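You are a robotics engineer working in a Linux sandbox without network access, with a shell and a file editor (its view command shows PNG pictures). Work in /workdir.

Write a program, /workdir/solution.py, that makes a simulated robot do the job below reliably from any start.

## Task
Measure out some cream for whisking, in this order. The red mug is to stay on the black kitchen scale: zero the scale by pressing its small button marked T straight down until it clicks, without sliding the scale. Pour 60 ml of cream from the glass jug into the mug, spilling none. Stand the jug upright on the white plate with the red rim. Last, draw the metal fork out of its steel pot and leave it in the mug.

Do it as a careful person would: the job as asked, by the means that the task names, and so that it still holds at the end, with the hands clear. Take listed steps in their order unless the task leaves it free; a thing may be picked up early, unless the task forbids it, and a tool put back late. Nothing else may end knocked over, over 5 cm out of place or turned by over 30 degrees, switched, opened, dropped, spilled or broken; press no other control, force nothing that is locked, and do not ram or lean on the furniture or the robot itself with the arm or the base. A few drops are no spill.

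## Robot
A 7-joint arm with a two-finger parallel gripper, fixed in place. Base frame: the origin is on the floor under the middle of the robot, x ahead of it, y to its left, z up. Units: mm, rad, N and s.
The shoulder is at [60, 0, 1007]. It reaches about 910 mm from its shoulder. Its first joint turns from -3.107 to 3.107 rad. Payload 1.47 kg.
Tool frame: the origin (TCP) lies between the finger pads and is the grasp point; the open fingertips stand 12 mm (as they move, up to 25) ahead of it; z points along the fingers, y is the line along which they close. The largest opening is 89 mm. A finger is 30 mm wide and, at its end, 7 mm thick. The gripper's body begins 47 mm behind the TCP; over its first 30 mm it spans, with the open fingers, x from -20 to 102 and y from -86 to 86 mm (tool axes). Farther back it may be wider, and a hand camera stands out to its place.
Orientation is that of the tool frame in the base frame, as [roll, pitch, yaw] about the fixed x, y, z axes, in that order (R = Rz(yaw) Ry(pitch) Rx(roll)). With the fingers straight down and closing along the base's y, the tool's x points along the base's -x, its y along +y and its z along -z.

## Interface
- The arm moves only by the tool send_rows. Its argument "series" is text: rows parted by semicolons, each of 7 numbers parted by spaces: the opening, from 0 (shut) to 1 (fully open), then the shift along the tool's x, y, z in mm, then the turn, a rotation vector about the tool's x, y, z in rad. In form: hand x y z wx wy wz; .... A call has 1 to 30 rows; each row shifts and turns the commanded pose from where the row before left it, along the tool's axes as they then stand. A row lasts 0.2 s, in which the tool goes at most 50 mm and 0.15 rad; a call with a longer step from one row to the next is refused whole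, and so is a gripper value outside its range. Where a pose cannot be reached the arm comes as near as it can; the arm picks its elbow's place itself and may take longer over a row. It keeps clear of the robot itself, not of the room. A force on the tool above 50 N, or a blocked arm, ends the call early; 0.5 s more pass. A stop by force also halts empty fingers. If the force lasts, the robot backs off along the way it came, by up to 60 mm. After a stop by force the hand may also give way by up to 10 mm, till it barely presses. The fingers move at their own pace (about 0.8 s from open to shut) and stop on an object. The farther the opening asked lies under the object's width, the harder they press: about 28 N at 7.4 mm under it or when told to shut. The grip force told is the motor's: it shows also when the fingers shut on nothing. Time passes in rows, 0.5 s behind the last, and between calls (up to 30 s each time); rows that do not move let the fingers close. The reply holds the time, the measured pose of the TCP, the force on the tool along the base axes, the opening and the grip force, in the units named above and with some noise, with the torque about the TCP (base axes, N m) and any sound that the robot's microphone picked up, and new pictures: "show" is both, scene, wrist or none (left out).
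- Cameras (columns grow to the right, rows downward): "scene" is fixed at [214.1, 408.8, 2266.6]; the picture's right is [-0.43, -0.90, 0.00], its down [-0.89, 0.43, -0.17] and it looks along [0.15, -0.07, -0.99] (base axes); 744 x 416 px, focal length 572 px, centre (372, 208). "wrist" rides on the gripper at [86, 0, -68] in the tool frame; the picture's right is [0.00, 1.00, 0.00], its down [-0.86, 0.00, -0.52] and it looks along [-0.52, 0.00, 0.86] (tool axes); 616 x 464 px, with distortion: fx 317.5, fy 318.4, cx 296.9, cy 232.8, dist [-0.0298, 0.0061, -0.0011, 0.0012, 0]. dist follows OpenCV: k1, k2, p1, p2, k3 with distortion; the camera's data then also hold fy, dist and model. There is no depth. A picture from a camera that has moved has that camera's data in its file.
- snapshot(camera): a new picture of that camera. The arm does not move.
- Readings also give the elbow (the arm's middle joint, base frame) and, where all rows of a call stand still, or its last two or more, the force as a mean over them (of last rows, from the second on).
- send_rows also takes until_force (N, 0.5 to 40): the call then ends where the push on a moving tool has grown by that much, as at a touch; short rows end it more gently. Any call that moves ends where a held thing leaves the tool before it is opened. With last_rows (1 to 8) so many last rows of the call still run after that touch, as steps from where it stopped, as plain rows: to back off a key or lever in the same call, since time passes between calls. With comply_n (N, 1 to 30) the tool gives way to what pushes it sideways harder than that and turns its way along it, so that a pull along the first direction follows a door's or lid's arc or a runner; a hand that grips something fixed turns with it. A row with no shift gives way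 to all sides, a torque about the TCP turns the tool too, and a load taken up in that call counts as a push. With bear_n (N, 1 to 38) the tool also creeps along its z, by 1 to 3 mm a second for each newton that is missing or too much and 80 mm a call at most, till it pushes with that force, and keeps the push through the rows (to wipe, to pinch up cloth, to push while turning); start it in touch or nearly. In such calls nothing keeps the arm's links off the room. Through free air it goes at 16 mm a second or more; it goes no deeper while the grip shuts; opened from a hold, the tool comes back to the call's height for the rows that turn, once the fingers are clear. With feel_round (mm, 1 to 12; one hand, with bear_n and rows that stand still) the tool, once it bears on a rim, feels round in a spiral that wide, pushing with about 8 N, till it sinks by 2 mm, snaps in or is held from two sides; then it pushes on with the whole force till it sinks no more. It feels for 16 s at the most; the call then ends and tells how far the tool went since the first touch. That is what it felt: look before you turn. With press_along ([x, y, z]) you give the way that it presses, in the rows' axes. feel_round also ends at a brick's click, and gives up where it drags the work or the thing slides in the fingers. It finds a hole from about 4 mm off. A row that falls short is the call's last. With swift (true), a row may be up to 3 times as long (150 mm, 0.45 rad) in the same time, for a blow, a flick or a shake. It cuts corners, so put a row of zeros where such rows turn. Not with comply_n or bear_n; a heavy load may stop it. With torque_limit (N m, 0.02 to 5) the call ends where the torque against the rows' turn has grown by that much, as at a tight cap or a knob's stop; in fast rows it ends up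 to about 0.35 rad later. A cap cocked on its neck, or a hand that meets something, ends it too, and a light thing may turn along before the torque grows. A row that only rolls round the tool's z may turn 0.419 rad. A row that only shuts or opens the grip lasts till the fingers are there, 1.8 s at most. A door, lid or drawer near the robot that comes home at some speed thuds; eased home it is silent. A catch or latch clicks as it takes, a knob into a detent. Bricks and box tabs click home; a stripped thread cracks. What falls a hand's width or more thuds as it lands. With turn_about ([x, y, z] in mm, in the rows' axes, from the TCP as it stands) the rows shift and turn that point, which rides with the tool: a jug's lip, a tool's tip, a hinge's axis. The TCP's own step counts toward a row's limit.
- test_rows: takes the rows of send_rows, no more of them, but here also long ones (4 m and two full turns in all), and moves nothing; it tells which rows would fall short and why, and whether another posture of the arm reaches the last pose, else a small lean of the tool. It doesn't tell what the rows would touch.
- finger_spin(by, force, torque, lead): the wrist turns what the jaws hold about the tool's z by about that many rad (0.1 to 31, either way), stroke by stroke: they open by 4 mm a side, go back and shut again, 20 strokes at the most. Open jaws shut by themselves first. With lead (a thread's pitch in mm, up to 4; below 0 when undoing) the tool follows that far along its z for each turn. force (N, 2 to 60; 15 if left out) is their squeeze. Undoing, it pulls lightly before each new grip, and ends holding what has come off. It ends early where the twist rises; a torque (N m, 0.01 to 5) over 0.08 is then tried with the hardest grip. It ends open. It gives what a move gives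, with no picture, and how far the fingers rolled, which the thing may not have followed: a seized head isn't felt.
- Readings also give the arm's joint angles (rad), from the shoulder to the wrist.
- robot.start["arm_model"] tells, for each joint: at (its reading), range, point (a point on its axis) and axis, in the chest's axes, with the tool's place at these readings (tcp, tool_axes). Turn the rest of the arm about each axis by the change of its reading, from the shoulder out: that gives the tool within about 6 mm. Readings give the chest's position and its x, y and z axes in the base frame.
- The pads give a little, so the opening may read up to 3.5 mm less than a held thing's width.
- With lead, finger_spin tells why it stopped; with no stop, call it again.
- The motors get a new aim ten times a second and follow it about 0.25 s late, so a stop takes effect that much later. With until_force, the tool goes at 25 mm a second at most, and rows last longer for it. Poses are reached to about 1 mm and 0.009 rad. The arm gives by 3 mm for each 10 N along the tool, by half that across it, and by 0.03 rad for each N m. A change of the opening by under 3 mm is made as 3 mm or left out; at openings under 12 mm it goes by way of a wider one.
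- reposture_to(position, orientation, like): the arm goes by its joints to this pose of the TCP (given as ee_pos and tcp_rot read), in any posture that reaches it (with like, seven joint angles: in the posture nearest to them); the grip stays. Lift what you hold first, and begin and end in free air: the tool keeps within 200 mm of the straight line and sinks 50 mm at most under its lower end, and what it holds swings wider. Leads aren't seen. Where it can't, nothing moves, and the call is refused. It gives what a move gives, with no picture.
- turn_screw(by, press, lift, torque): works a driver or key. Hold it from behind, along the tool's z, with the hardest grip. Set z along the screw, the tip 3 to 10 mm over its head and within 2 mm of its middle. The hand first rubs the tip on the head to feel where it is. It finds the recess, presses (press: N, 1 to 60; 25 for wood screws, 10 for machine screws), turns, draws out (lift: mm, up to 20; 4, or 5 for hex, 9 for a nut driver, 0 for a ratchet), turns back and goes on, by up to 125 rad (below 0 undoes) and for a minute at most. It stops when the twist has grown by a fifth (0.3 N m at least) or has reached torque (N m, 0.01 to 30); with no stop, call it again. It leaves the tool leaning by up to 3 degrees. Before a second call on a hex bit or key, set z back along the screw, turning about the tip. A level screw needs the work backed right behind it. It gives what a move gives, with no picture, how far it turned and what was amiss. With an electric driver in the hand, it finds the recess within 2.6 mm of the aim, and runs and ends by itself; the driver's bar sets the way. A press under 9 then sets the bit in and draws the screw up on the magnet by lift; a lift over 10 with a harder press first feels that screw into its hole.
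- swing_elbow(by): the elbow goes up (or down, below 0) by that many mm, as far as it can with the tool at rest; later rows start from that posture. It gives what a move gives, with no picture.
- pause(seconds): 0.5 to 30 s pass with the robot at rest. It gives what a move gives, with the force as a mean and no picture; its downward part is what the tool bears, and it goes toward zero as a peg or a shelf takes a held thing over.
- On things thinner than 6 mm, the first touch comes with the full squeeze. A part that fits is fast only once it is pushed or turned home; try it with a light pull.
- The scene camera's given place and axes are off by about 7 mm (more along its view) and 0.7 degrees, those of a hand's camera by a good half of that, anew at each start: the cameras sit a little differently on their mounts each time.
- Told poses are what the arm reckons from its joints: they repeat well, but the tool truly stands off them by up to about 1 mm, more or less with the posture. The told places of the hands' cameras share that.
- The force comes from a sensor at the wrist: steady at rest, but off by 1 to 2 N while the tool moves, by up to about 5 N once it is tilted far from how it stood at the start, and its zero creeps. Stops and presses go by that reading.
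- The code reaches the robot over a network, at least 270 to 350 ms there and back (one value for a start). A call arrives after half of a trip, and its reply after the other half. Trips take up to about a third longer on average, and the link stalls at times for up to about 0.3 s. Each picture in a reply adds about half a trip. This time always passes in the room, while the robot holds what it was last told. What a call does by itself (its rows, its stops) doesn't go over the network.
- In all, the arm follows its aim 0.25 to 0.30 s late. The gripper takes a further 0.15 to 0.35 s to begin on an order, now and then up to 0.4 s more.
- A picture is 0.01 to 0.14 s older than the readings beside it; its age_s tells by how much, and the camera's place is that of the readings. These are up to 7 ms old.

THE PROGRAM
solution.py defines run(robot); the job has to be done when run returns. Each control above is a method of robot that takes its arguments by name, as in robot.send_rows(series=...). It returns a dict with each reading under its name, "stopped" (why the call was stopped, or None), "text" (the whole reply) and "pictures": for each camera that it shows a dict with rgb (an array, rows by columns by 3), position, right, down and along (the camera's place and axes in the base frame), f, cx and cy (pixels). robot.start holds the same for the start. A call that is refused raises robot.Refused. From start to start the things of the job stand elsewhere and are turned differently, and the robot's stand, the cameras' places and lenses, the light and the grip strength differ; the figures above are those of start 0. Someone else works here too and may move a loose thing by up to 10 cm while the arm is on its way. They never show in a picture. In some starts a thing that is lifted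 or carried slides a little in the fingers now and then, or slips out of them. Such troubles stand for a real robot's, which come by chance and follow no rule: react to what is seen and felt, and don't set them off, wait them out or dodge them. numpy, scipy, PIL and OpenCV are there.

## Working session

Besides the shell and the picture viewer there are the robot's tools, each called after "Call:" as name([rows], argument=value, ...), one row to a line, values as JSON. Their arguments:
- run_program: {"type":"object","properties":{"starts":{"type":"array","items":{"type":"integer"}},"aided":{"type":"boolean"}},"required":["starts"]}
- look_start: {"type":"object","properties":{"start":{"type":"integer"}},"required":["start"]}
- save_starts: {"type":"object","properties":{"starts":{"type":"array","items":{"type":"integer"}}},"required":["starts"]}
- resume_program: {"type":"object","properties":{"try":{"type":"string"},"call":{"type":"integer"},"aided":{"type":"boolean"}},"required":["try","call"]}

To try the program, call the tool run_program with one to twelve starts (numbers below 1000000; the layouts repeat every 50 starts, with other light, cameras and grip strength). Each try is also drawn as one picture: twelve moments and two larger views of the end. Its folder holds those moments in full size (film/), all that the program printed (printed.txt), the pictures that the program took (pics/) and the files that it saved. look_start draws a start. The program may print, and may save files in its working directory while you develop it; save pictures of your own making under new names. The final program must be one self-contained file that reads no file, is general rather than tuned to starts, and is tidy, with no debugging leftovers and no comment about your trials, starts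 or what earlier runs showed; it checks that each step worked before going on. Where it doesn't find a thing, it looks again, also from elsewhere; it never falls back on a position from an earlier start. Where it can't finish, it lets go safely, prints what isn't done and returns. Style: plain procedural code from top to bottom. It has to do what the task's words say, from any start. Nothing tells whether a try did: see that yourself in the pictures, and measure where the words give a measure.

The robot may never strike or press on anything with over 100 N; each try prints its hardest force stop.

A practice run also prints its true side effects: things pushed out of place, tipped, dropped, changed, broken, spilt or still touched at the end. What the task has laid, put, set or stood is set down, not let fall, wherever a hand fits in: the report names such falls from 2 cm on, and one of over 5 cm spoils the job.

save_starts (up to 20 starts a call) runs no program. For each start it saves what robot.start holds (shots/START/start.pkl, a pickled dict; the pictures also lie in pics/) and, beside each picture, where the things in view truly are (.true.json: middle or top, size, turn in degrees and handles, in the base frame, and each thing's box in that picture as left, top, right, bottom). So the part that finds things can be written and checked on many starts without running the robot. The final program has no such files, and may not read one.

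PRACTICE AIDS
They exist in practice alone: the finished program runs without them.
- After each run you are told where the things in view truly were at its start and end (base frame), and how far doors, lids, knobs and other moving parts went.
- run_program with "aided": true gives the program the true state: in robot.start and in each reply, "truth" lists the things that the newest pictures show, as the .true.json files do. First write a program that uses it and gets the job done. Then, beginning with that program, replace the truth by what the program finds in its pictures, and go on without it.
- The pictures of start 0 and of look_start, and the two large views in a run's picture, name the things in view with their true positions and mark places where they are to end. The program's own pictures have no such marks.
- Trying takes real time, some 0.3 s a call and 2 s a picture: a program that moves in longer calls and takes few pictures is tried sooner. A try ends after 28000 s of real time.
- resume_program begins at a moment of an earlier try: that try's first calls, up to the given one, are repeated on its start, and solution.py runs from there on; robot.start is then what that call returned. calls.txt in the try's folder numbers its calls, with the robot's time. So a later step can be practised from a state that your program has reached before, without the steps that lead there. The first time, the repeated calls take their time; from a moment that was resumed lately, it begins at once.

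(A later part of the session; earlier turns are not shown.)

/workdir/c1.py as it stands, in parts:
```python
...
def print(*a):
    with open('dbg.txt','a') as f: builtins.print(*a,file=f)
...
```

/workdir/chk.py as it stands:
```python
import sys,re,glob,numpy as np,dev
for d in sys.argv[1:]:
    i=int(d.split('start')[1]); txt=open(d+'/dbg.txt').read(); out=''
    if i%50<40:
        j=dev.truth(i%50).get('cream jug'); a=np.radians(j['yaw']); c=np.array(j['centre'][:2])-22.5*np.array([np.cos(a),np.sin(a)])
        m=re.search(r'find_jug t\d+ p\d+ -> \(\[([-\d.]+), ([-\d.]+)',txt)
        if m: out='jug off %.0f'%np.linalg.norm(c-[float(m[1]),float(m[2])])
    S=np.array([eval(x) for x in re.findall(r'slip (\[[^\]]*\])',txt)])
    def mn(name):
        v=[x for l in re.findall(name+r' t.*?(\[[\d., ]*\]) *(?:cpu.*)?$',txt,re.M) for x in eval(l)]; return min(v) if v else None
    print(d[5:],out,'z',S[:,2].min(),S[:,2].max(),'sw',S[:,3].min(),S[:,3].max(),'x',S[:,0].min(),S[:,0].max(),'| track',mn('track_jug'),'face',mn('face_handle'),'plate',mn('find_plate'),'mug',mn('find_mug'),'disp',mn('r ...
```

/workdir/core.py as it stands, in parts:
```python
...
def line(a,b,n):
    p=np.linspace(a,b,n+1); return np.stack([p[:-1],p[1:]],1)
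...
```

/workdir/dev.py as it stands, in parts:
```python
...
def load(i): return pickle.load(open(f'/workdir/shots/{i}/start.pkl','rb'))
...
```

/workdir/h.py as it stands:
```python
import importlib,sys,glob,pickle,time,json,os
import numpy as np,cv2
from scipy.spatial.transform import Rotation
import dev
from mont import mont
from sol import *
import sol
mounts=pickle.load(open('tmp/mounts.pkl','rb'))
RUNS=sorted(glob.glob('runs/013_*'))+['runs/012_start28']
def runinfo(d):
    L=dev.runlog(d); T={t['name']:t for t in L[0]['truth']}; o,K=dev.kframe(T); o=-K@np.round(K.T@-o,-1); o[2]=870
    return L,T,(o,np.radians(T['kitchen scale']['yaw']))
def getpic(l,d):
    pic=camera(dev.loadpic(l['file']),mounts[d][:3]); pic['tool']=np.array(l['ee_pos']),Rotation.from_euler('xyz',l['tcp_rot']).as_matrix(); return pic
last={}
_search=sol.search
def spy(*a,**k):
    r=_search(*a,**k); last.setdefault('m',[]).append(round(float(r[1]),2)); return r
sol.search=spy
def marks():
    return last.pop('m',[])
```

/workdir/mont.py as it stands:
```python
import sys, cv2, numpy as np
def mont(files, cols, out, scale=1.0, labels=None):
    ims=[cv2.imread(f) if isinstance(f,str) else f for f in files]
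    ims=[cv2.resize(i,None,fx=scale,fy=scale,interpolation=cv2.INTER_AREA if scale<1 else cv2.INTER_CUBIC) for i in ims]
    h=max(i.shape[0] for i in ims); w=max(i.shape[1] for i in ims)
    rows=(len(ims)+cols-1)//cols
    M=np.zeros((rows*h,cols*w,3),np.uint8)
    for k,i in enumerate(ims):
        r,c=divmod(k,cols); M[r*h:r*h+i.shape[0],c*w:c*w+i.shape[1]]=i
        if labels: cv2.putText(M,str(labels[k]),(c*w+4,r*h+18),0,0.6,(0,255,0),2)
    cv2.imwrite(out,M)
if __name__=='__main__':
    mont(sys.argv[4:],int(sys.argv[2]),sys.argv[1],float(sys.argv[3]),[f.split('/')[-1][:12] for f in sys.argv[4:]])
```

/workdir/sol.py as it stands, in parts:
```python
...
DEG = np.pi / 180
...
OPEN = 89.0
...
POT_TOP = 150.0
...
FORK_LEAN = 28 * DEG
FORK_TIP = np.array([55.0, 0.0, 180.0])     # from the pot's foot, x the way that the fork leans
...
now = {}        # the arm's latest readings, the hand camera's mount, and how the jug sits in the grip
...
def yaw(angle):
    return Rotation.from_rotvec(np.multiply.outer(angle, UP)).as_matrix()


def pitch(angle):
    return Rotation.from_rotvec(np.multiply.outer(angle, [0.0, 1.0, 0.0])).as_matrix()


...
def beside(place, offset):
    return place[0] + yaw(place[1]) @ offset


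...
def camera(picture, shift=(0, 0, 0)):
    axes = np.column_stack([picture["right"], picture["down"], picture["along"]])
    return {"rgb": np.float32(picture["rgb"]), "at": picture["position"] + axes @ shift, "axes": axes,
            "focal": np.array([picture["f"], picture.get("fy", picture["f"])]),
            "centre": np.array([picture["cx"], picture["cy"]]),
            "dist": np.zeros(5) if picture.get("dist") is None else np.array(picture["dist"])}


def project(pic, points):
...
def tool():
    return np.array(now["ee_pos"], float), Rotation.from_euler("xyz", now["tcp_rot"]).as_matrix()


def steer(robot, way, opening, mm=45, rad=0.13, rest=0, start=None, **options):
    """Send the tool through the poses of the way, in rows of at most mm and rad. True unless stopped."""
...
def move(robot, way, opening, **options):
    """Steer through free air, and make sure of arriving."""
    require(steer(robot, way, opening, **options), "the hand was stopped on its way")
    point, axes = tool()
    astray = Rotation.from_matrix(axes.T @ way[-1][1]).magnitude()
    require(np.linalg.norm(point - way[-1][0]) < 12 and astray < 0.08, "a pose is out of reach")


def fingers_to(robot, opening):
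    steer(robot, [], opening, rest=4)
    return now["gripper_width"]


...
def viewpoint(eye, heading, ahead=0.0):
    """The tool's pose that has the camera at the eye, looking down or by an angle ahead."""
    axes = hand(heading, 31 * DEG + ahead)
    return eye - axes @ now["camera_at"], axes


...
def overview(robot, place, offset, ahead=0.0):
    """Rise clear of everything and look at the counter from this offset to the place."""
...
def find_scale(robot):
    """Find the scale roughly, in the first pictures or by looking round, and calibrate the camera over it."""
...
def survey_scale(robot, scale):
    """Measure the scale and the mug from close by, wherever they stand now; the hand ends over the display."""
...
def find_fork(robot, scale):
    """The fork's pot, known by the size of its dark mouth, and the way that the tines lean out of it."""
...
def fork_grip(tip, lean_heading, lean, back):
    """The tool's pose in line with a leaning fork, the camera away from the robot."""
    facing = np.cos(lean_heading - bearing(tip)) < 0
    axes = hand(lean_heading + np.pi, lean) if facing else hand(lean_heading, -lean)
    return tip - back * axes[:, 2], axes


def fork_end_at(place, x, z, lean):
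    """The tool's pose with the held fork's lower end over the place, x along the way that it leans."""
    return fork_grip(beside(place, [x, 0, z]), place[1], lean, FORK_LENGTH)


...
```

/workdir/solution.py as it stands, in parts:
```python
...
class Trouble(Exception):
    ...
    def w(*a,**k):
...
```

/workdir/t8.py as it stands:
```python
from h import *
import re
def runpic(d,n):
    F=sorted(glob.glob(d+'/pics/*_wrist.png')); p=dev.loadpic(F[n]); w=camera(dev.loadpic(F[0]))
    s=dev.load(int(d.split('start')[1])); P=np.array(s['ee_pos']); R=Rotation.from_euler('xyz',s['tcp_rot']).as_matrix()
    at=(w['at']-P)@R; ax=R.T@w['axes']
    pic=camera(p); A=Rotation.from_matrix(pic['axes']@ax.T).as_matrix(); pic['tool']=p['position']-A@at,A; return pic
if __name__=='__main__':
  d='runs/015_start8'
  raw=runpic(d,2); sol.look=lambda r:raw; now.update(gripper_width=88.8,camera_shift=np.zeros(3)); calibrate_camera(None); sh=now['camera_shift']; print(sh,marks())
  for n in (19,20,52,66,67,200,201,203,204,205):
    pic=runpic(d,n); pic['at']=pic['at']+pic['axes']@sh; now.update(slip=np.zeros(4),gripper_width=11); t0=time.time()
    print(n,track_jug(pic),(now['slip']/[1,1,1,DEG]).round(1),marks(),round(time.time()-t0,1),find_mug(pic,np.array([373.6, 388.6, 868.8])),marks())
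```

View /workdir/tmp/m.png

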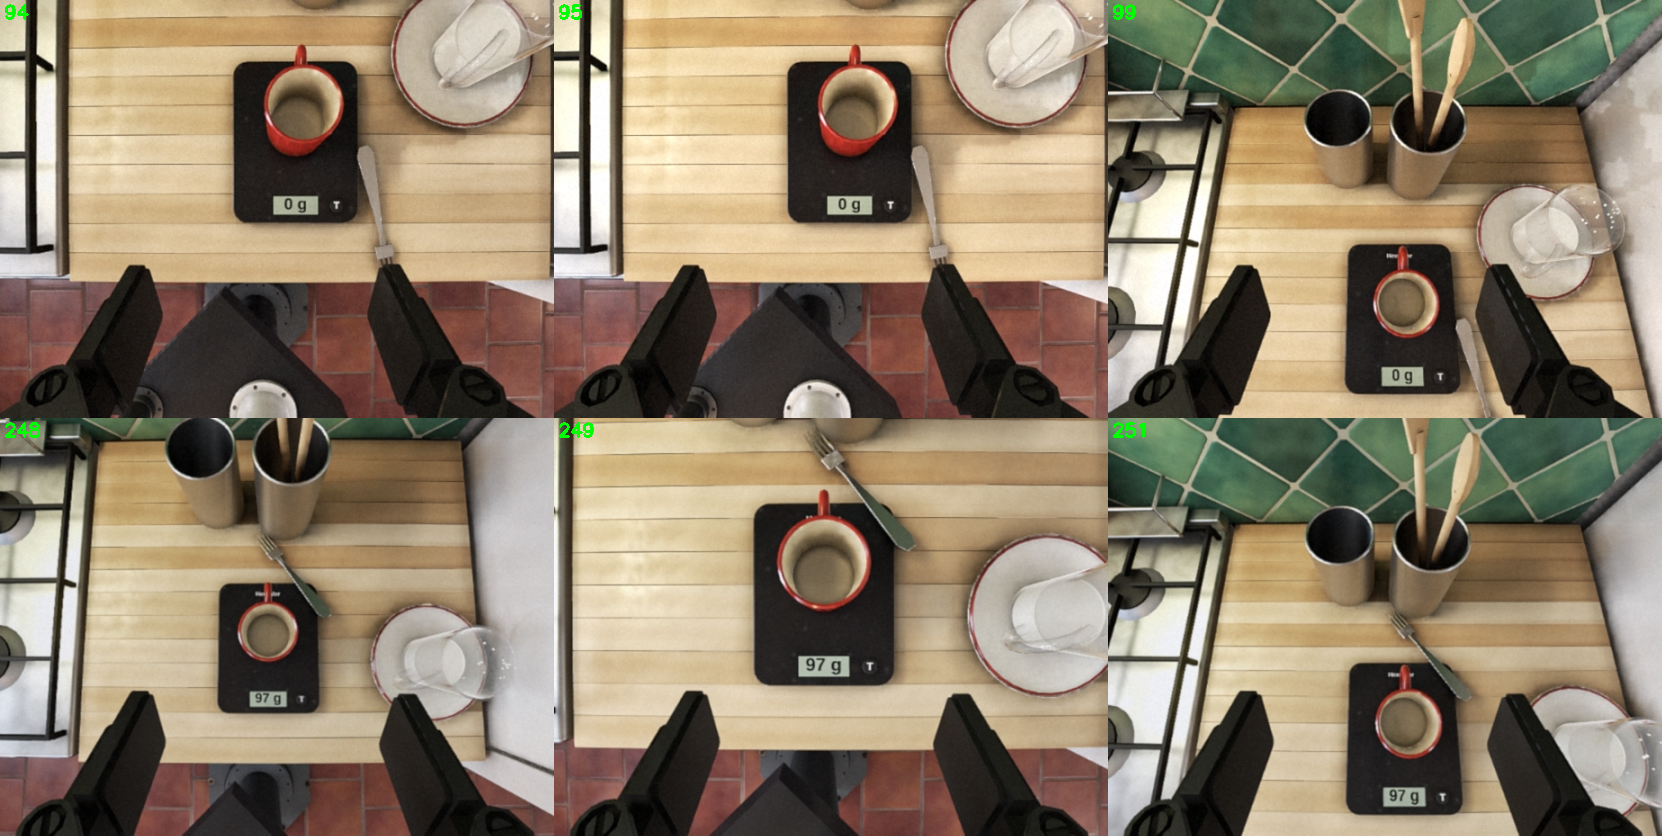

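```bash
cd /workdir && cp sol.py sol_v2.py && python - <<'E'
import dev,numpy as np
tab={}
H=[20,35,50,65,80,95,110,125,140,160,185,-1]
for i,h in zip(range(20,32),H):
    s=dev.load(i); tab[tuple(float(round(v)) for v in s['ee_pos'])]=h
print(tab)
open('g2_drv.py','w').write('''
TAB=%r
import json
def run(robot):
    now.update(robot.start, camera_shift=np.zeros(3), slip=np.zeros(4), jug_from=None, first_tilt=45 * DEG)
    point, axes = tool()
    H=min(TAB.items(),key=lambda kv:np.linalg.norm(np.array(kv[0])-point))[1]
    wrist = camera(robot.start["pictures"]["wrist"])
    now.update(camera_at=(wrist["at"] - point) @ axes, camera_axes=axes.T @ wrist["axes"])
    scale=find_scale(robot)
    scale,mug,_=survey_scale(robot,scale)
    pot, heading = find_fork(robot, scale)
    log=[]
    def shot(tag):
        r=robot.snapshot(camera="wrist"); log.append(dict(tag=tag,truth=r.get("truth"),t=r.get("time_s"),w=now["gripper_width"]))
        json.dump(dict(H=H,log=log,shift=now["camera_shift"].tolist(),pot=pot.tolist(),heading=heading,scale=[scale[0].tolist(),scale[1]],mug=mug.tolist()),open("log.json","w"))
    tip = beside((pot, heading), FORK_TIP)
    move(robot, [fork_grip(tip, heading, FORK_LEAN, 55)], 44, mm=30); shot("approach")
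    move(robot, [fork_grip(tip, heading, FORK_LEAN, 28)], 44, mm=15)
    move(robot, [fork_grip(tip, heading, FORK_LEAN, -3)], 44, mm=8, until_force=4)
    print(H,fingers_to(robot, 0),now["force"]); shot("grip")
    W=np.array(((-37,7,FORK_LEAN),(-32, 35, FORK_LEAN), (-25, 85, 33 * DEG), (-12, 135, 42 * DEG), (5, POT_TOP + 35, 45 * DEG)))
    h=H if H>0 else 185
    way=[w for w in W[1:] if w[1]<h-3]+[(np.interp(h,W[:,1],W[:,0]),h,np.interp(h,W[:,1],W[:,2]))]
    way=[fork_end_at((pot, heading), *stage) for stage in way]
    if H<0: way.append(fork_end_at(((pot+mug)/2, heading), 0,170,38*DEG))
    print(steer(robot,way,0,mm=12,rad=0.06),now["stopped"]); shot("held")
    fingers_to(robot,44); print(now["heard"]); shot("dropped")
    point, axes = tool()
    steer(robot, [(point - 50 * axes[:, 2], axes)], 44, mm=15)
    away=scale[1]+90*DEG
    overview(robot, scale, [-40, 20, 480], 18 * DEG); shot("over")
    for tag,shift,hd,ahead in (("top",[0,-25,350],0,0),("front",[0,-120,330],0,22),("left",[-110,-70,330],-40,22),("right",[60,-130,370],20,18)):
        steer(robot,[viewpoint(beside((pot,scale[1]),shift),away+hd*DEG,ahead*DEG)],OPEN); shot(tag)
    steer(robot,[viewpoint(beside(scale,[-40,60,400]),away,0)],OPEN); shot("counter")
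'''%tab)
E
cat sol.py g2_drv.py > solution.py; python -c "import solution"
```

```text
{(303.0, 104.0, 1313.0): 20, (239.0, 213.0, 1287.0): 35, (160.0, 379.0, 1231.0): 50, (281.0, 154.0, 1322.0): 65, (375.0, 238.0, 1192.0): 80, (61.0, 315.0, 1263.0): 95, (377.0, 196.0, 1227.0): 110, (375.0, 111.0, 1266.0): 125, (319.0, 30.0, 1280.0): 140, (350.0, 175.0, 1268.0): 160, (278.0, 160.0, 1290.0): 185, (311.0, 237.0, 1260.0): -1}
```

Call:
run_program(starts=[20,21,22,23,24,25,26,27,28,29,30,31], aided=true)

```text
start 20: the program ran to its end; ended at 60 s after 39 calls; force stops 0; side effects: none; picture: runs/020_start20/film.png
truly, at the start (base frame, mm): kitchen scale tare button middle [374.0, 169.0, 889.0], slid to -0.0 (shut 0.0, open 2.0); cream jug middle [168.0, 373.0, 935.0], turned -86.0 degrees; mug middle [422.0, 295.0, 934.0], turned 45.0 degrees; dessert plate middle [537.0, 124.0, 882.0], turned 49.0 degrees; fork middle [516.0, 507.0, 964.0], turned -101.0 degrees; kitchen scale middle [396.0, 269.0, 879.0], turned -45.0 degrees
truly, at the end (base frame, mm): kitchen scale tare button middle [374.0, 169.0, 889.0], slid to -0.0 (shut 0.0, open 2.0); cream jug middle [168.0, 373.0, 935.0], turned -86.0 degrees; mug middle [422.0, 295.0, 934.0], turned 45.0 degrees; dessert plate middle [537.0, 124.0, 882.0], turned 49.0 degrees; fork middle [515.0, 507.0, 965.0], turned -99.0 degrees; kitchen scale middle [396.0, 269.0, 879.0], turned -45.0 degrees; wooden spoon middle [597.0, 407.0, 1028.0], turned 120.0 degrees; wooden spatula middle [603.0, 447.0, 1029.0], turned 65.0 degrees; utensil pot middle [587.0, 417.0, 955.0], turned -45.0 degrees; utensil pot middle [516.0, 516.0, 945.0], turned -45.0 degrees
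truly, parts that move: kitchen scale tare button slides from 0 (shut) to 2 (open) mm: -0 at the start, -0 to -0 on the way, -0 at the end
20 24.0 [0.0, 0.4, 0.4]
True None
None

start 21: the program ran to its end; ended at 59 s after 39 calls; force stops 0; side effects: none; picture: runs/020_start21/film.png
truly, at the start (base frame, mm): kitchen scale tare button middle [409.0, 275.0, 889.0], slid to -0.0 (shut 0.0, open 2.0); cream jug middle [194.0, 422.0, 935.0], turned 3.0 degrees; mug middle [457.0, 401.0, 934.0], turned 45.0 degrees; dessert plate middle [587.0, 161.0, 882.0], turned -95.0 degrees; fork middle [551.0, 614.0, 964.0], turned -101.0 degrees; kitchen scale middle [431.0, 375.0, 879.0], turned -45.0 degrees
truly, at the end (base frame, mm): kitchen scale tare button middle [409.0, 275.0, 889.0], slid to -0.0 (shut 0.0, open 2.0); cream jug middle [194.0, 422.0, 935.0], turned 3.0 degrees; mug middle [457.0, 401.0, 934.0], turned 45.0 degrees; dessert plate middle [587.0, 161.0, 882.0], turned -95.0 degrees; fork middle [549.0, 604.0, 969.0], turned -101.0 degrees; kitchen scale middle [431.0, 375.0, 879.0], turned -45.0 degrees; wooden spoon middle [632.0, 513.0, 1028.0], turned 120.0 degrees; wooden spatula middle [638.0, 553.0, 1029.0], turned 65.0 degrees; utensil pot middle [622.0, 523.0, 955.0], turned -45.0 degrees; utensil pot middle [552.0, 622.0, 945.0], turned -45.0 degrees; copper saucepan middle [580.0, 721.0, 1422.0], turned -135.0 degrees
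truly, parts that move: kitchen scale tare button slides from 0 (shut) to 2 (open) mm: -0 at the start, -0 to -0 on the way, -0 at the end; dishwasher program dial turns from 0 (shut) to 240 (open) degrees: 0 at the start, 0 to 0 on the way, 0 at the end
35 24.0 [0.9, -0.6, -0.4]
True None
None

start 22: the program ran to its end; ended at 59 s after 39 calls; force stops 0; side effects: none; picture: runs/020_start22/film.png
truly, at the start (base frame, mm): kitchen scale tare button middle [374.0, 240.0, 889.0], slid to -0.0 (shut 0.0, open 2.0); cream jug middle [267.0, 570.0, 935.0], turned -180.0 degrees; mug middle [422.0, 366.0, 934.0], turned 45.0 degrees; dessert plate middle [476.0, 95.0, 882.0], turned -45.0 degrees; fork middle [516.0, 578.0, 964.0], turned -101.0 degrees; kitchen scale middle [396.0, 339.0, 879.0], turned -45.0 degrees
truly, at the end (base frame, mm): kitchen scale tare button middle [374.0, 240.0, 889.0], slid to -0.0 (shut 0.0, open 2.0); cream jug middle [267.0, 570.0, 935.0], turned -180.0 degrees; mug middle [422.0, 366.0, 934.0], turned 45.0 degrees; dessert plate middle [476.0, 95.0, 882.0], turned -45.0 degrees; fork middle [511.0, 593.0, 965.0], turned 111.0 degrees; kitchen scale middle [396.0, 339.0, 879.0], turned -45.0 degrees; wooden spoon middle [597.0, 478.0, 1028.0], turned 120.0 degrees; wooden spatula middle [603.0, 518.0, 1029.0], turned 65.0 degrees; utensil pot middle [587.0, 488.0, 955.0], turned -45.0 degrees; utensil pot middle [516.0, 587.0, 945.0], turned -45.0 degrees; copper saucepan middle [544.0, 686.0, 1422.0], turned -135.0 degrees
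truly, parts that move: kitchen scale tare button slides from 0 (shut) to 2 (open) mm: -0 at the start, -0 to -0 on the way, -0 at the end
50 24.0 [0.6, 0.0, 0.2]
True None
None

start 23: the program ran to its end; ended at 54 s after 38 calls; force stops 0; side effects: none; picture: runs/020_start23/film.png
truly, at the start (base frame, mm): kitchen scale tare button middle [409.0, 204.0, 889.0], slid to -0.0 (shut 0.0, open 2.0); cream jug middle [380.0, 535.0, 935.0], turned 131.0 degrees; mug middle [457.0, 330.0, 934.0], turned 45.0 degrees; dessert plate middle [672.0, 227.0, 882.0], turned 37.0 degrees; fork middle [551.0, 543.0, 964.0], turned -101.0 degrees; kitchen scale middle [431.0, 304.0, 879.0], turned -45.0 degrees
truly, at the end (base frame, mm): kitchen scale tare button middle [409.0, 204.0, 889.0], slid to -0.0 (shut 0.0, open 2.0); cream jug middle [380.0, 535.0, 935.0], turned 131.0 degrees; mug middle [457.0, 330.0, 934.0], turned 45.0 degrees; dessert plate middle [672.0, 227.0, 882.0], turned 37.0 degrees; fork middle [550.0, 535.0, 967.0], turned -38.0 degrees; kitchen scale middle [431.0, 304.0, 879.0], turned -45.0 degrees; wooden spoon middle [632.0, 443.0, 1028.0], turned 120.0 degrees; wooden spatula middle [638.0, 483.0, 1029.0], turned 65.0 degrees; utensil pot middle [622.0, 453.0, 955.0], turned -45.0 degrees; utensil pot middle [552.0, 551.0, 945.0], turned -45.0 degrees; copper saucepan middle [580.0, 650.0, 1422.0], turned -135.0 degrees
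truly, parts that move: kitchen scale tare button slides from 0 (shut) to 2 (open) mm: -0 at the start, -0 to -0 on the way, -0 at the end
65 24.0 [0.2, 0.0, 0.1]
True None
None

start 24: the program ran to its end; ended at 57 s after 38 calls; force stops 0; side effects: none; picture: runs/020_start24/film.png
truly, at the start (base frame, mm): kitchen scale tare button middle [384.0, -45.0, 889.0], slid to -0.0 (shut 0.0, open 2.0); cream jug middle [577.0, 198.0, 935.0], turned -127.0 degrees; mug middle [507.0, 10.0, 934.0], turned 0.0 degrees; dessert plate middle [585.0, -268.0, 882.0], turned 22.0 degrees; fork middle [723.0, 94.0, 964.0], turned -146.0 degrees; kitchen scale middle [470.0, 10.0, 879.0], turned -90.0 degrees
truly, at the end (base frame, mm): kitchen scale tare button middle [384.0, -45.0, 889.0], slid to -0.0 (shut 0.0, open 2.0); cream jug middle [577.0, 198.0, 935.0], turned -127.0 degrees; mug middle [507.0, 10.0, 934.0], turned 0.0 degrees; dessert plate middle [585.0, -268.0, 882.0], turned 22.0 degrees; fork middle [700.0, 76.0, 979.0], turned -126.0 degrees; kitchen scale middle [470.0, 10.0, 879.0], turned -90.0 degrees; wooden spoon middle [710.0, -34.0, 1028.0], turned 76.0 degrees; wooden spatula middle [742.0, -10.0, 1029.0], turned 20.0 degrees; utensil pot middle [710.0, -20.0, 955.0], turned -90.0 degrees; utensil pot middle [730.0, 100.0, 945.0], turned -90.0 degrees
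truly, parts that move: kitchen scale tare button slides from 0 (shut) to 2 (open) mm: -0 at the start, -0 to -0 on the way, -0 at the end
80 24.0 [0.1, -0.3, 0.1]
True None
None

start 25: the program ran to its end; ended at 52 s after 38 calls; force stops 0; side effects: none; picture: runs/020_start25/film.png
truly, at the start (base frame, mm): kitchen scale tare button middle [409.0, 275.0, 889.0], slid to -0.0 (shut 0.0, open 2.0); cream jug middle [308.0, 629.0, 935.0], turned -131.0 degrees; mug middle [458.0, 401.0, 934.0], turned 45.0 degrees; dessert plate middle [694.0, 302.0, 882.0], turned 62.0 degrees; fork middle [551.0, 613.0, 964.0], turned -101.0 degrees; kitchen scale middle [431.0, 375.0, 879.0], turned -45.0 degrees
truly, at the end (base frame, mm): kitchen scale tare button middle [409.0, 275.0, 889.0], slid to -0.0 (shut 0.0, open 2.0); cream jug middle [308.0, 629.0, 935.0], turned -131.0 degrees; mug middle [458.0, 401.0, 934.0], turned 45.0 degrees; dessert plate middle [694.0, 302.0, 882.0], turned 62.0 degrees; fork middle [550.0, 607.0, 967.0], turned -101.0 degrees; kitchen scale middle [431.0, 375.0, 879.0], turned -45.0 degrees; wooden spoon middle [633.0, 513.0, 1028.0], turned 120.0 degrees; wooden spatula middle [638.0, 553.0, 1029.0], turned 65.0 degrees; utensil pot middle [622.0, 523.0, 955.0], turned -45.0 degrees; utensil pot middle [552.0, 622.0, 945.0], turned -45.0 degrees; copper saucepan middle [580.0, 721.0, 1422.0], turned -135.0 degrees
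truly, parts that move: kitchen scale tare button slides from 0 (shut) to 2 (open) mm: -0 at the start, -0 to -0 on the way, -0 at the end
95 24.0 [0.4, -0.2, 0.1]
True None
None

start 26: the program ran to its end; ended at 60 s after 38 calls; force stops 0; side effects: none; picture: runs/020_start26/film.png
truly, at the start (base frame, mm): kitchen scale tare button middle [339.0, 275.0, 889.0], slid to -0.0 (shut 0.0, open 2.0); cream jug middle [136.0, 471.0, 935.0], turned 58.0 degrees; mug middle [387.0, 401.0, 934.0], turned 45.0 degrees; dessert plate middle [581.0, 233.0, 882.0], turned -63.0 degrees; fork middle [480.0, 613.0, 964.0], turned -101.0 degrees; kitchen scale middle [361.0, 375.0, 879.0], turned -45.0 degrees; wooden spoon middle [562.0, 513.0, 1028.0], turned -16.0 degrees
truly, at the end (base frame, mm): kitchen scale tare button middle [339.0, 275.0, 889.0], slid to -0.0 (shut 0.0, open 2.0); cream jug middle [136.0, 471.0, 935.0], turned 58.0 degrees; mug middle [387.0, 401.0, 934.0], turned 45.0 degrees; dessert plate middle [581.0, 233.0, 882.0], turned -63.0 degrees; fork middle [483.0, 630.0, 965.0], turned 82.0 degrees; kitchen scale middle [361.0, 375.0, 879.0], turned -45.0 degrees; wooden spoon middle [562.0, 513.0, 1028.0], turned 120.0 degrees; wooden spatula middle [567.0, 553.0, 1029.0], turned 65.0 degrees; utensil pot middle [552.0, 523.0, 955.0], turned -45.0 degrees; utensil pot middle [481.0, 622.0, 945.0], turned -45.0 degrees; copper saucepan middle [509.0, 721.0, 1422.0], turned -135.0 degrees
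truly, parts that move: kitchen scale tare button slides from 0 (shut) to 2 (open) mm: -0 at the start, -0 to -0 on the way, -0 at the end
110 24.1 [0.0, 0.0, 0.2]
True None
None

start 27: the program ran to its end; ended at 54 s after 38 calls; force stops 0; side effects: none; picture: runs/020_start27/film.png
truly, at the start (base frame, mm): kitchen scale tare button middle [409.0, 275.0, 889.0], slid to -0.0 (shut 0.0, open 2.0); cream jug middle [265.0, 488.0, 935.0], turned 103.0 degrees; mug middle [458.0, 401.0, 934.0], turned 45.0 degrees; dessert plate middle [633.0, 191.0, 882.0], turned 56.0 degrees; fork middle [551.0, 613.0, 964.0], turned -101.0 degrees; kitchen scale middle [431.0, 375.0, 879.0], turned -45.0 degrees
truly, at the end (base frame, mm): kitchen scale tare button middle [409.0, 275.0, 889.0], slid to -0.0 (shut 0.0, open 2.0); cream jug middle [265.0, 488.0, 935.0], turned 103.0 degrees; mug middle [458.0, 401.0, 934.0], turned 45.0 degrees; dessert plate middle [633.0, 191.0, 882.0], turned 56.0 degrees; fork middle [547.0, 596.0, 973.0], turned -98.0 degrees; kitchen scale middle [431.0, 375.0, 879.0], turned -45.0 degrees; wooden spoon middle [633.0, 513.0, 1028.0], turned 120.0 degrees; wooden spatula middle [638.0, 553.0, 1029.0], turned 65.0 degrees; utensil pot middle [622.0, 523.0, 955.0], turned -45.0 degrees; utensil pot middle [552.0, 622.0, 945.0], turned -45.0 degrees; copper saucepan middle [580.0, 721.0, 1422.0], turned -135.0 degrees
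truly, parts that move: kitchen scale tare button slides from 0 (shut) to 2 (open) mm: -0 at the start, -0 to -0 on the way, -0 at the end
125 24.0 [0.1, -0.1, 0.3]
True None
None

start 28: the program ran to its end; ended at 62 s after 38 calls; force stops 0; side effects: none; picture: runs/020_start28/film.png
truly, at the start (base frame, mm): kitchen scale tare button middle [409.0, 275.0, 889.0], slid to -0.0 (shut 0.0, open 2.0); cream jug middle [362.0, 610.0, 935.0], turned 50.0 degrees; mug middle [458.0, 401.0, 934.0], turned 45.0 degrees; dessert plate middle [517.0, 135.0, 882.0], turned 41.0 degrees; fork middle [551.0, 613.0, 964.0], turned -101.0 degrees; kitchen scale middle [431.0, 375.0, 879.0], turned -45.0 degrees
truly, at the end (base frame, mm): kitchen scale tare button middle [409.0, 275.0, 889.0], slid to -0.0 (shut 0.0, open 2.0); cream jug middle [362.0, 610.0, 935.0], turned 50.0 degrees; mug middle [458.0, 401.0, 934.0], turned 45.0 degrees; dessert plate middle [517.0, 135.0, 882.0], turned 41.0 degrees; fork middle [544.0, 581.0, 1021.0], turned -100.0 degrees; kitchen scale middle [431.0, 375.0, 879.0], turned -45.0 degrees; wooden spoon middle [633.0, 513.0, 1028.0], turned 120.0 degrees; wooden spatula middle [638.0, 553.0, 1029.0], turned 65.0 degrees; utensil pot middle [622.0, 523.0, 955.0], turned -45.0 degrees; utensil pot middle [552.0, 622.0, 945.0], turned -45.0 degrees; copper saucepan middle [580.0, 721.0, 1422.0], turned -135.0 degrees
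truly, parts that move: kitchen scale tare button slides from 0 (shut) to 2 (open) mm: -0 at the start, -0 to -0 on the way, -0 at the end
140 23.9 [2.6, -0.2, 1.4]
True None
None

start 29: the program ran to its end; ended at 57 s after 38 calls; force stops 0; side effects: none; picture: runs/020_start29/film.png
truly, at the start (base frame, mm): kitchen scale tare button middle [339.0, 204.0, 889.0], slid to -0.0 (shut 0.0, open 2.0); cream jug middle [228.0, 530.0, 935.0], turned -6.0 degrees; mug middle [387.0, 330.0, 934.0], turned 45.0 degrees; dessert plate middle [571.0, 188.0, 882.0], turned 119.0 degrees; fork middle [480.0, 543.0, 964.0], turned -101.0 degrees; kitchen scale middle [361.0, 304.0, 879.0], turned -45.0 degrees; wooden spoon middle [562.0, 443.0, 1028.0], turned -16.0 degrees; wooden spatula middle [567.0, 483.0, 1029.0], turned 65.0 degrees
truly, at the end (base frame, mm): kitchen scale tare button middle [339.0, 204.0, 889.0], slid to -0.0 (shut 0.0, open 2.0); cream jug middle [228.0, 530.0, 935.0], turned -6.0 degrees; mug middle [387.0, 330.0, 934.0], turned 45.0 degrees; dessert plate middle [571.0, 188.0, 882.0], turned 119.0 degrees; fork middle [511.0, 367.0, 882.0], turned 100.0 degrees; kitchen scale middle [361.0, 304.0, 879.0], turned -45.0 degrees; wooden spoon middle [562.0, 443.0, 1028.0], turned 127.0 degrees; wooden spatula middle [567.0, 483.0, 1029.0], turned 65.0 degrees; utensil pot middle [552.0, 453.0, 955.0], turned -45.0 degrees; utensil pot middle [481.0, 552.0, 945.0], turned -45.0 degrees; copper saucepan middle [509.0, 650.0, 1422.0], turned -135.0 degrees
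truly, parts that move: kitchen scale tare button slides from 0 (shut) to 2 (open) mm: -0 at the start, -0 to -0 on the way, -0 at the end
160 23.9 [0.6, -0.3, 0.2]
True None
None

start 30: the program ran to its end; ended at 58 s after 38 calls; force stops 0; side effects: none; picture: runs/020_start30/film.png
truly, at the start (base frame, mm): kitchen scale tare button middle [339.0, 275.0, 889.0], slid to -0.0 (shut 0.0, open 2.0); cream jug middle [127.0, 485.0, 935.0], turned 19.0 degrees; mug middle [387.0, 401.0, 934.0], turned 45.0 degrees; dessert plate middle [489.0, 110.0, 882.0], turned 13.0 degrees; fork middle [480.0, 613.0, 964.0], turned -101.0 degrees; kitchen scale middle [361.0, 375.0, 879.0], turned -45.0 degrees
truly, at the end (base frame, mm): kitchen scale tare button middle [339.0, 275.0, 889.0], slid to -0.0 (shut 0.0, open 2.0); cream jug middle [127.0, 485.0, 935.0], turned 19.0 degrees; mug middle [387.0, 400.0, 934.0], turned 44.0 degrees; dessert plate middle [489.0, 110.0, 882.0], turned 13.0 degrees; fork middle [395.0, 468.0, 940.0], turned 60.0 degrees; kitchen scale middle [361.0, 375.0, 879.0], turned -45.0 degrees; wooden spoon middle [562.0, 513.0, 1028.0], turned 120.0 degrees; wooden spatula middle [567.0, 553.0, 1029.0], turned 65.0 degrees; utensil pot middle [552.0, 523.0, 955.0], turned -45.0 degrees; utensil pot middle [481.0, 622.0, 945.0], turned -45.0 degrees; copper saucepan middle [509.0, 721.0, 1422.0], turned -135.0 degrees
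truly, parts that move: kitchen scale tare button slides from 0 (shut) to 2 (open) mm: -0 at the start, -0 to -0 on the way, -0 at the end
185 24.1 [-0.2, -1.0, 0.4]
True None
None

start 31: the program ran to its end; ended at 59 s after 38 calls; force stops 0; side effects: none; picture: runs/020_start31/film.png
truly, at the start (base frame, mm): kitchen scale tare button middle [409.0, 204.0, 889.0], slid to -0.0 (shut 0.0, open 2.0); cream jug middle [353.0, 539.0, 935.0], turned -58.0 degrees; mug middle [458.0, 330.0, 934.0], turned 45.0 degrees; dessert plate middle [540.0, 72.0, 882.0], turned 180.0 degrees; fork middle [551.0, 543.0, 964.0], turned -101.0 degrees; kitchen scale middle [431.0, 304.0, 879.0], turned -45.0 degrees; wooden spoon middle [633.0, 442.0, 1028.0], turned -16.0 degrees
truly, at the end (base frame, mm): kitchen scale tare button middle [409.0, 204.0, 889.0], slid to -0.0 (shut 0.0, open 2.0); cream jug middle [353.0, 539.0, 935.0], turned -58.0 degrees; mug middle [458.0, 330.0, 934.0], turned 45.0 degrees; dessert plate middle [540.0, 72.0, 882.0], turned 180.0 degrees; fork middle [443.0, 406.0, 891.0], turned -5.0 degrees; kitchen scale middle [431.0, 304.0, 879.0], turned -45.0 degrees; wooden spoon middle [633.0, 442.0, 1028.0], turned 120.0 degrees; wooden spatula middle [638.0, 482.0, 1029.0], turned 65.0 degrees; utensil pot middle [622.0, 452.0, 955.0], turned -45.0 degrees; utensil pot middle [552.0, 551.0, 945.0], turned -46.0 degrees; copper saucepan middle [580.0, 650.0, 1422.0], turned -135.0 degrees
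truly, parts that move: kitchen scale tare button slides from 0 (shut) to 2 (open) mm: -0 at the start, -0 to -0 on the way, -0 at the end; dishwasher program dial turns from 0 (shut) to 240 (open) degrees: 0 at the start, 0 to 0 on the way, 0 at the end
-1 23.9 [1.3, -0.1, 0.8]
True None
thud
```

```bash
cd /workdir && cat > g2v.py <<'E'
import glob,json,sys,numpy as np
from mont import mont
def tagged(d):
    L=json.load(open(d+'/log.json')); F=sorted(glob.glob(d+'/pics/*_wrist.png'))
    n=len(L['log']); F=[f for f in F]
    # 'over' has an extra look before it
    tags=[l['tag'] for l in L['log']]
    k=len(F)-1; out={}
    for l in L['log'][::-1]:
        out[l['tag']]=(k,F[k],l); k-=2 if l['tag']=='over' else 1
    return L,out
if __name__=='__main__':
    fs=[];lb=[]
    for d in sorted(glob.glob('runs/020_*')):
        L,o=tagged(d); fs.append(o[sys.argv[1]][1]); lb.append('%s H%d'%(d[-2:],L['H']))
        for tag in ('held','over','counter'):
          t=[t for t in o[tag][2]['truth'] or [] if t['name']=='fork']
          print(d,L['H'],tag,{k:v for k,v in t[0].items() if k in('centre','yaw','tilt','foot_top_z')} if t else None)
    mont(fs,4,'tmp/m.png',0.75,lb)
E
python g2v.py front
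```

```text
runs/020_start20 20 held {'centre': [515.0, 503.0, 978.0], 'yaw': -100.0, 'tilt': 118, 'foot_top_z': [891.0, 1066.0]}
runs/020_start20 20 over {'centre': [515.0, 507.0, 965.0], 'yaw': -99.0, 'tilt': 118, 'foot_top_z': [877.0, 1053.0]}
runs/020_start20 20 counter {'centre': [515.0, 507.0, 965.0], 'yaw': -99.0, 'tilt': 118, 'foot_top_z': [877.0, 1053.0]}
runs/020_start21 35 held {'centre': [550.0, 608.0, 995.0], 'yaw': -101.0, 'tilt': 118, 'foot_top_z': [907.0, 1082.0]}
runs/020_start21 35 over {'centre': [549.0, 604.0, 969.0], 'yaw': -101.0, 'tilt': 112, 'foot_top_z': [877.0, 1061.0]}
runs/020_start21 35 counter {'centre': [549.0, 604.0, 969.0], 'yaw': -101.0, 'tilt': 112, 'foot_top_z': [877.0, 1061.0]}
runs/020_start22 50 held {'centre': [514.0, 569.0, 1008.0], 'yaw': -102.0, 'tilt': 120, 'foot_top_z': [921.0, 1094.0]}
runs/020_start22 50 over {'centre': [511.0, 593.0, 965.0], 'yaw': 111.0, 'tilt': 61, 'foot_top_z': [878.0, 1052.0]}
runs/020_start22 50 counter {'centre': [511.0, 593.0, 965.0], 'yaw': 111.0, 'tilt': 61, 'foot_top_z': [878.0, 1052.0]}
runs/020_start23 65 held {'centre': [546.0, 528.0, 1021.0], 'yaw': -101.0, 'tilt': 121, 'foot_top_z': [936.0, 1106.0]}
runs/020_start23 65 over {'centre': [550.0, 535.0, 967.0], 'yaw': -38.0, 'tilt': 65, 'foot_top_z': [877.0, 1057.0]}
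runs/020_start23 65 counter {'centre': [550.0, 535.0, 967.0], 'yaw': -38.0, 'tilt': 65, 'foot_top_z': [877.0, 1057.0]}
runs/020_start24 80 held {'centre': [697.0, 79.0, 1004.0], 'yaw': -143.0, 'tilt': 98, 'foot_top_z': [907.0, 1101.0]}
runs/020_start24 80 over {'centre': [700.0, 76.0, 979.0], 'yaw': -126.0, 'tilt': 92, 'foot_top_z': [882.0, 1077.0]}
runs/020_start24 80 counter {'centre': [700.0, 76.0, 979.0], 'yaw': -126.0, 'tilt': 92, 'foot_top_z': [882.0, 1077.0]}
runs/020_start25 95 held {'centre': [548.0, 588.0, 1048.0], 'yaw': -101.0, 'tilt': 125, 'foot_top_z': [966.0, 1130.0]}
runs/020_start25 95 over {'centre': [550.0, 607.0, 967.0], 'yaw': -101.0, 'tilt': 114, 'foot_top_z': [877.0, 1058.0]}
runs/020_start25 95 counter {'centre': [550.0, 607.0, 967.0], 'yaw': -101.0, 'tilt': 114, 'foot_top_z': [877.0, 1058.0]}
runs/020_start26 110 held {'centre': [475.0, 580.0, 1060.0], 'yaw': -101.0, 'tilt': 128, 'foot_top_z': [981.0, 1140.0]}
runs/020_start26 110 over {'centre': [483.0, 630.0, 965.0], 'yaw': 82.0, 'tilt': 61, 'foot_top_z': [878.0, 1051.0]}
runs/020_start26 110 counter {'centre': [483.0, 630.0, 965.0], 'yaw': 82.0, 'tilt': 61, 'foot_top_z': [878.0, 1051.0]}
runs/020_start27 125 held {'centre': [543.0, 573.0, 1070.0], 'yaw': -101.0, 'tilt': 130, 'foot_top_z': [993.0, 1147.0]}
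runs/020_start27 125 over {'centre': [547.0, 596.0, 973.0], 'yaw': -98.0, 'tilt': 104, 'foot_top_z': [877.0, 1068.0]}
runs/020_start27 125 counter {'centre': [547.0, 596.0, 973.0], 'yaw': -98.0, 'tilt': 104, 'foot_top_z': [877.0, 1068.0]}
runs/020_start28 140 held {'centre': [541.0, 564.0, 1082.0], 'yaw': -100.0, 'tilt': 129, 'foot_top_z': [1005.0, 1159.0]}
runs/020_start28 140 over {'centre': [544.0, 581.0, 1021.0], 'yaw': -100.0, 'tilt': 147, 'foot_top_z': [964.0, 1077.0]}
runs/020_start28 140 counter {'centre': [544.0, 581.0, 1021.0], 'yaw': -100.0, 'tilt': 147, 'foot_top_z': [964.0, 1077.0]}
runs/020_start29 160 held {'centre': [471.0, 487.0, 1105.0], 'yaw': -101.0, 'tilt': 134, 'foot_top_z': [1032.0, 1177.0]}
runs/020_start29 160 over {'centre': [511.0, 367.0, 882.0], 'yaw': 100.0, 'tilt': 90, 'foot_top_z': [869.0, 894.0]}
runs/020_start29 160 counter {'centre': [511.0, 367.0, 882.0], 'yaw': 100.0, 'tilt': 90, 'foot_top_z': [869.0, 894.0]}
runs/020_start30 185 held {'centre': [467.0, 548.0, 1125.0], 'yaw': -100.0, 'tilt': 135, 'foot_top_z': [1054.0, 1197.0]}
runs/020_start30 185 over {'centre': [395.0, 468.0, 940.0], 'yaw': 60.0, 'tilt': 136, 'foot_top_z': [870.0, 1010.0]}
runs/020_start30 185 counter {'centre': [395.0, 468.0, 940.0], 'yaw': 60.0, 'tilt': 136, 'foot_top_z': [870.0, 1010.0]}
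runs/020_start31 -1 held {'centre': [487.0, 373.0, 1119.0], 'yaw': -101.0, 'tilt': 128, 'foot_top_z': [1040.0, 1198.0]}
runs/020_start31 -1 over {'centre': [443.0, 406.0, 891.0], 'yaw': -5.0, 'tilt': 0, 'foot_top_z': [888.0, 894.0]}
runs/020_start31 -1 counter {'centre': [443.0, 406.0, 891.0], 'yaw': -5.0, 'tilt': 0, 'foot_top_z': [888.0, 894.0]}
```

View /workdir/tmp/m.png

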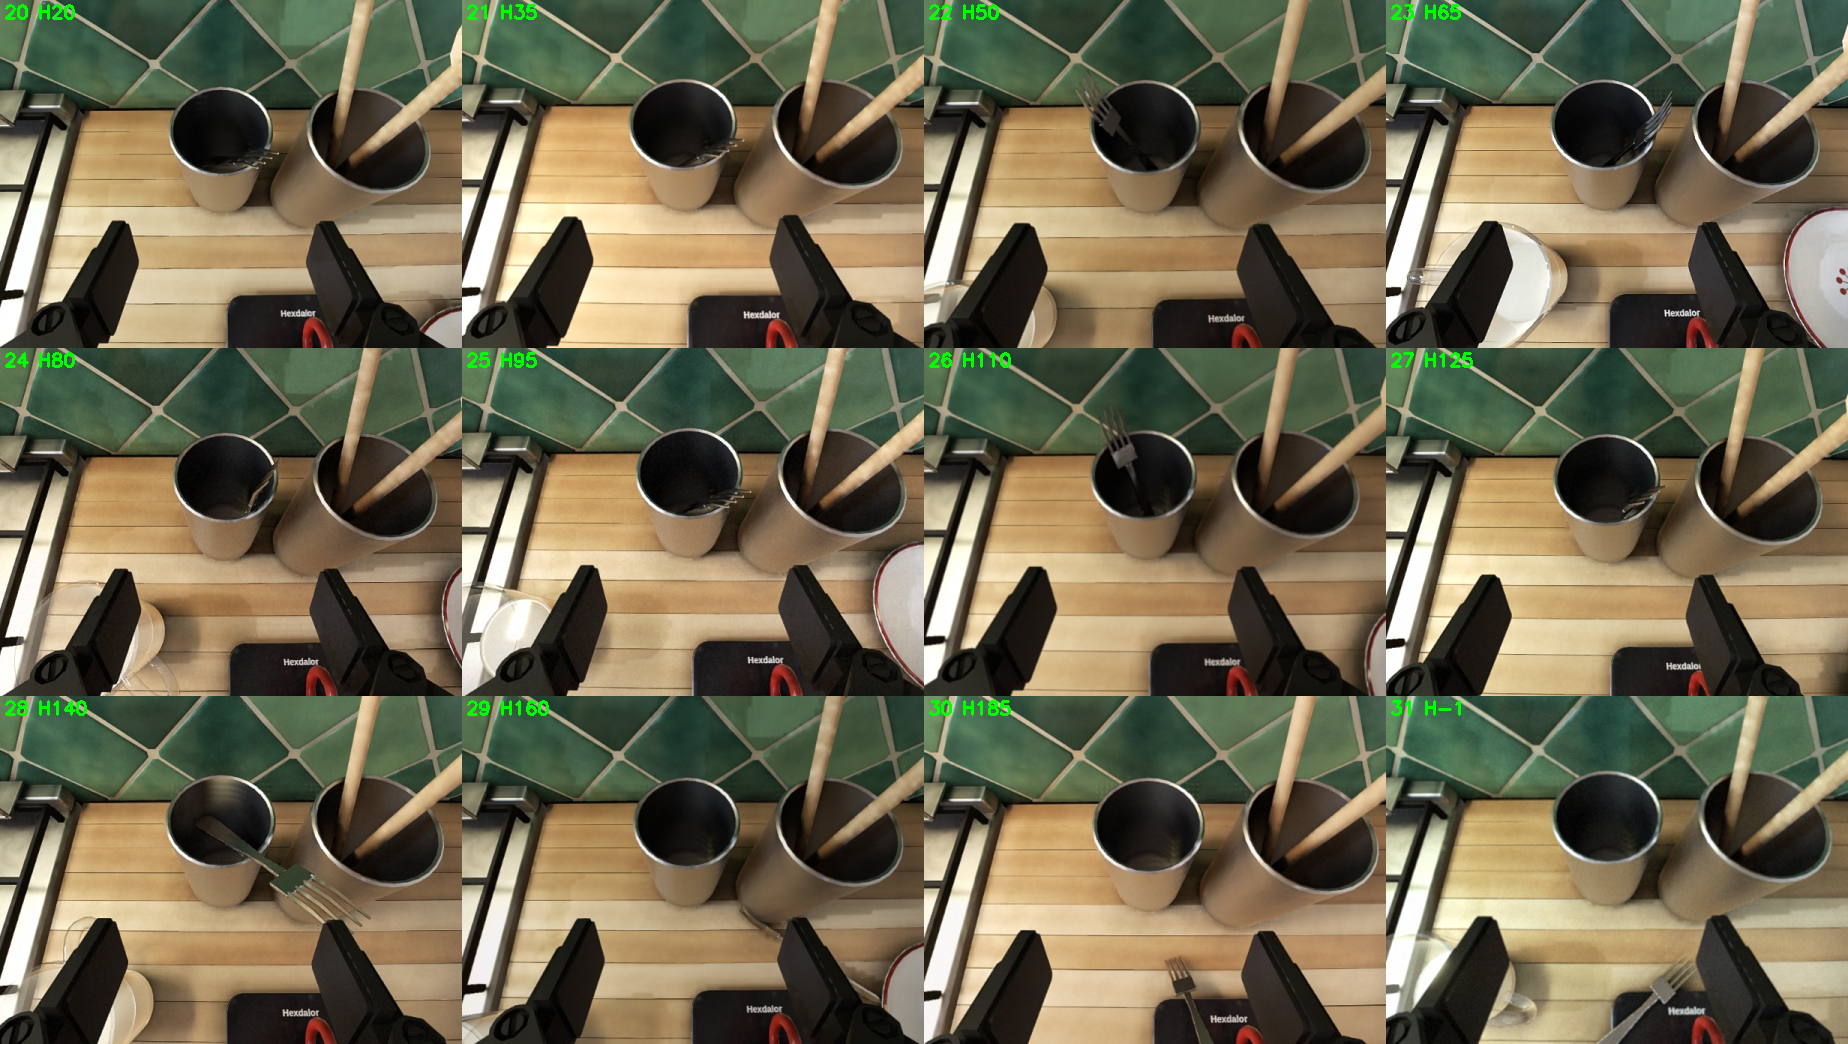

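```bash
cd /workdir && python chk.py runs/019* | cut -c1-250; cat > f3.py <<'E'
from t8 import *
from g2v import tagged
def tpic(d,tag):
    L,o=tagged(d); k,f,l=o[tag]; pic=runpic(d,k); pic['at']=pic['at']+pic['axes']@np.array(L['shift']); pic['truth']={t['name']:t for t in l['truth'] or []}; return pic
def rectp(pic,o,eu,ev,ur,vr,step):
    u=np.arange(*ur,step); v=np.arange(*vr,step)
    q=np.float32(project(pic,o+u[None,:,None]*eu+v[:,None,None]*ev))
    im=np.uint8(np.clip(cv2.remap(pic['rgb'][...,::-1].copy(),q[...,0],q[...,1],cv2.INTER_CUBIC),0,255))
    for a in u[np.abs(u/10-np.round(u/10))<step/20]:
        x=int(round((a-ur[0])/step)); cv2.line(im,(x,0),(x,10 if round(a)%50 else 22),(0,255,0))
    for a in v[np.abs(v/10-np.round(v/10))<step/20]:
        y=int(round((a-vr[0])/step)); cv2.line(im,(0,y),(10 if round(a) else 22,y),(0,255,0))
    return im
if __name__=='__main__':
    ims=[]
    for n in (29,30,31):
        pic=tpic('runs/020_start%d'%n,'held'); P,A=pic['tool']; t=pic['truth']['fork']
        print(n,(np.array(t['centre'])-P)@A)
        ims.append(rectp(pic,P,A[:,2],A[:,1],(-20,210),(-20,20),0.15))
    for n,tag in ((31,'counter'),(28,'top'),(28,'front')):
        pic=tpic('runs/020_start%d'%n,tag); t=pic['truth']['fork']; print(t)
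        if n==31: h=t['yaw']*DEG; ax=-yaw(h)[:,0]; w=yaw(h)[:,1]
        else: h=t['yaw']*DEG; ax=-(yaw(h)@pitch((t['tilt']-90)*DEG))[:,2]; w=yaw(h)[:,1]
        ims.append(rectp(pic,np.array(t['centre'])-97.5*ax,ax,w,(-20,210),(-20,20),0.15))
    mont(ims,1,'tmp/m.png',1.0)
E
python f3.py
```

```text
019_start10 jug off 2 z -0.8 0.4 sw -0.7 -0.0 x 0.5 1.2 | track 0.49 face 0.42 plate 0.34 mug 0.7 disp 0.7 btn 0.61 turn 0.45 1
019_start11 jug off 2 z -3.3 3.0 sw -2.3 3.4 x 0.6 4.4 | track 0.54 face 0.47 plate 0.35 mug 0.67 disp 0.67 btn 0.6 turn 0.48 1
019_start12 jug off 1 z -1.7 3.1 sw -2.0 0.6 x -1.1 1.7 | track 0.5 face 0.58 plate 0.32 mug 0.74 disp 0.63 btn 0.62 turn 0.54 1
019_start13 jug off 2 z -2.9 0.2 sw -1.7 -0.4 x -0.1 1.6 | track 0.54 face 0.51 plate 0.37 mug 0.79 disp 0.69 btn 0.6 turn 0.51 1
019_start14 jug off 1 z -4.1 5.9 sw -2.6 5.6 x 0.0 6.8 | track 0.44 face 0.51 plate 0.36 mug 0.75 disp 0.64 btn 0.61 turn 0.55 1
019_start15 jug off 1 z 0.5 2.5 sw -0.3 0.5 x 0.0 1.1 | track 0.49 face 0.47 plate 0.34 mug 0.64 disp 0.57 btn 0.62 turn 0.36 1
019_start16 jug off 1 z -1.3 5.9 sw -1.1 1.8 x -2.0 1.4 | track 0.49 face 0.47 plate 0.32 mug 0.74 disp 0.65 btn 0.61 turn 0.44 1
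019_start17 jug off 0 z -2.4 1.3 sw -1.1 0.6 x -0.4 1.6 | track 0.51 face 0.42 plate 0.38 mug 0.74 disp 0.66 btn 0.6 turn 0.51 1
019_start18 jug off 1 z -2.8 4.8 sw -1.1 1.6 x -2.6 1.4 | track 0.48 face 0.42 plate 0.36 mug 0.75 disp 0.55 btn 0.63 turn None 0
019_start4 jug off 1 z -2.0 2.8 sw -0.5 4.9 x -1.0 1.3 | track 0.53 face 0.45 plate 0.33 mug 0.75 disp 0.68 btn 0.62 turn 0.39 1
019_start8 jug off 2 z -2.0 2.8 sw -0.7 6.9 x -0.9 1.6 | track 0.55 face 0.45 plate 0.36 mug 0.72 disp 0.72 btn 0.62 turn 0.5 1
019_start9 jug off 0 z -1.7 0.6 sw -1.5 -0.6 x -0.1 1.0 | track 0.57 face 0.53 plate 0.37 mug 0.75 disp 0.67 btn 0.61 turn 0.54 1
29 [ 2.86983413 -0.31973066 94.54817921]
30 [-0.10036112 -0.68832257 93.96110998]
31 [ 2.02270509  2.23536974 93.2428874 ]
{'name': 'fork', 'centre': [443.0, 406.0, 891.0], 'size': [195.0, 24.0, 6.0], 'yaw': -5.0, 'tilt': 0, 'foot_top_z': [888.0, 894.0]}
{'name': 'fork', 'centre': [544.0, 581.0, 1021.0], 'size': [195.0, 24.0, 6.0], 'yaw': -100.0, 'tilt': 147, 'foot_top_z': [964.0, 1077.0]}
{'name': 'fork', 'centre': [544.0, 581.0, 1021.0], 'size': [195.0, 24.0, 6.0], 'yaw': -100.0, 'tilt': 147, 'foot_top_z': [964.0, 1077.0]}
```

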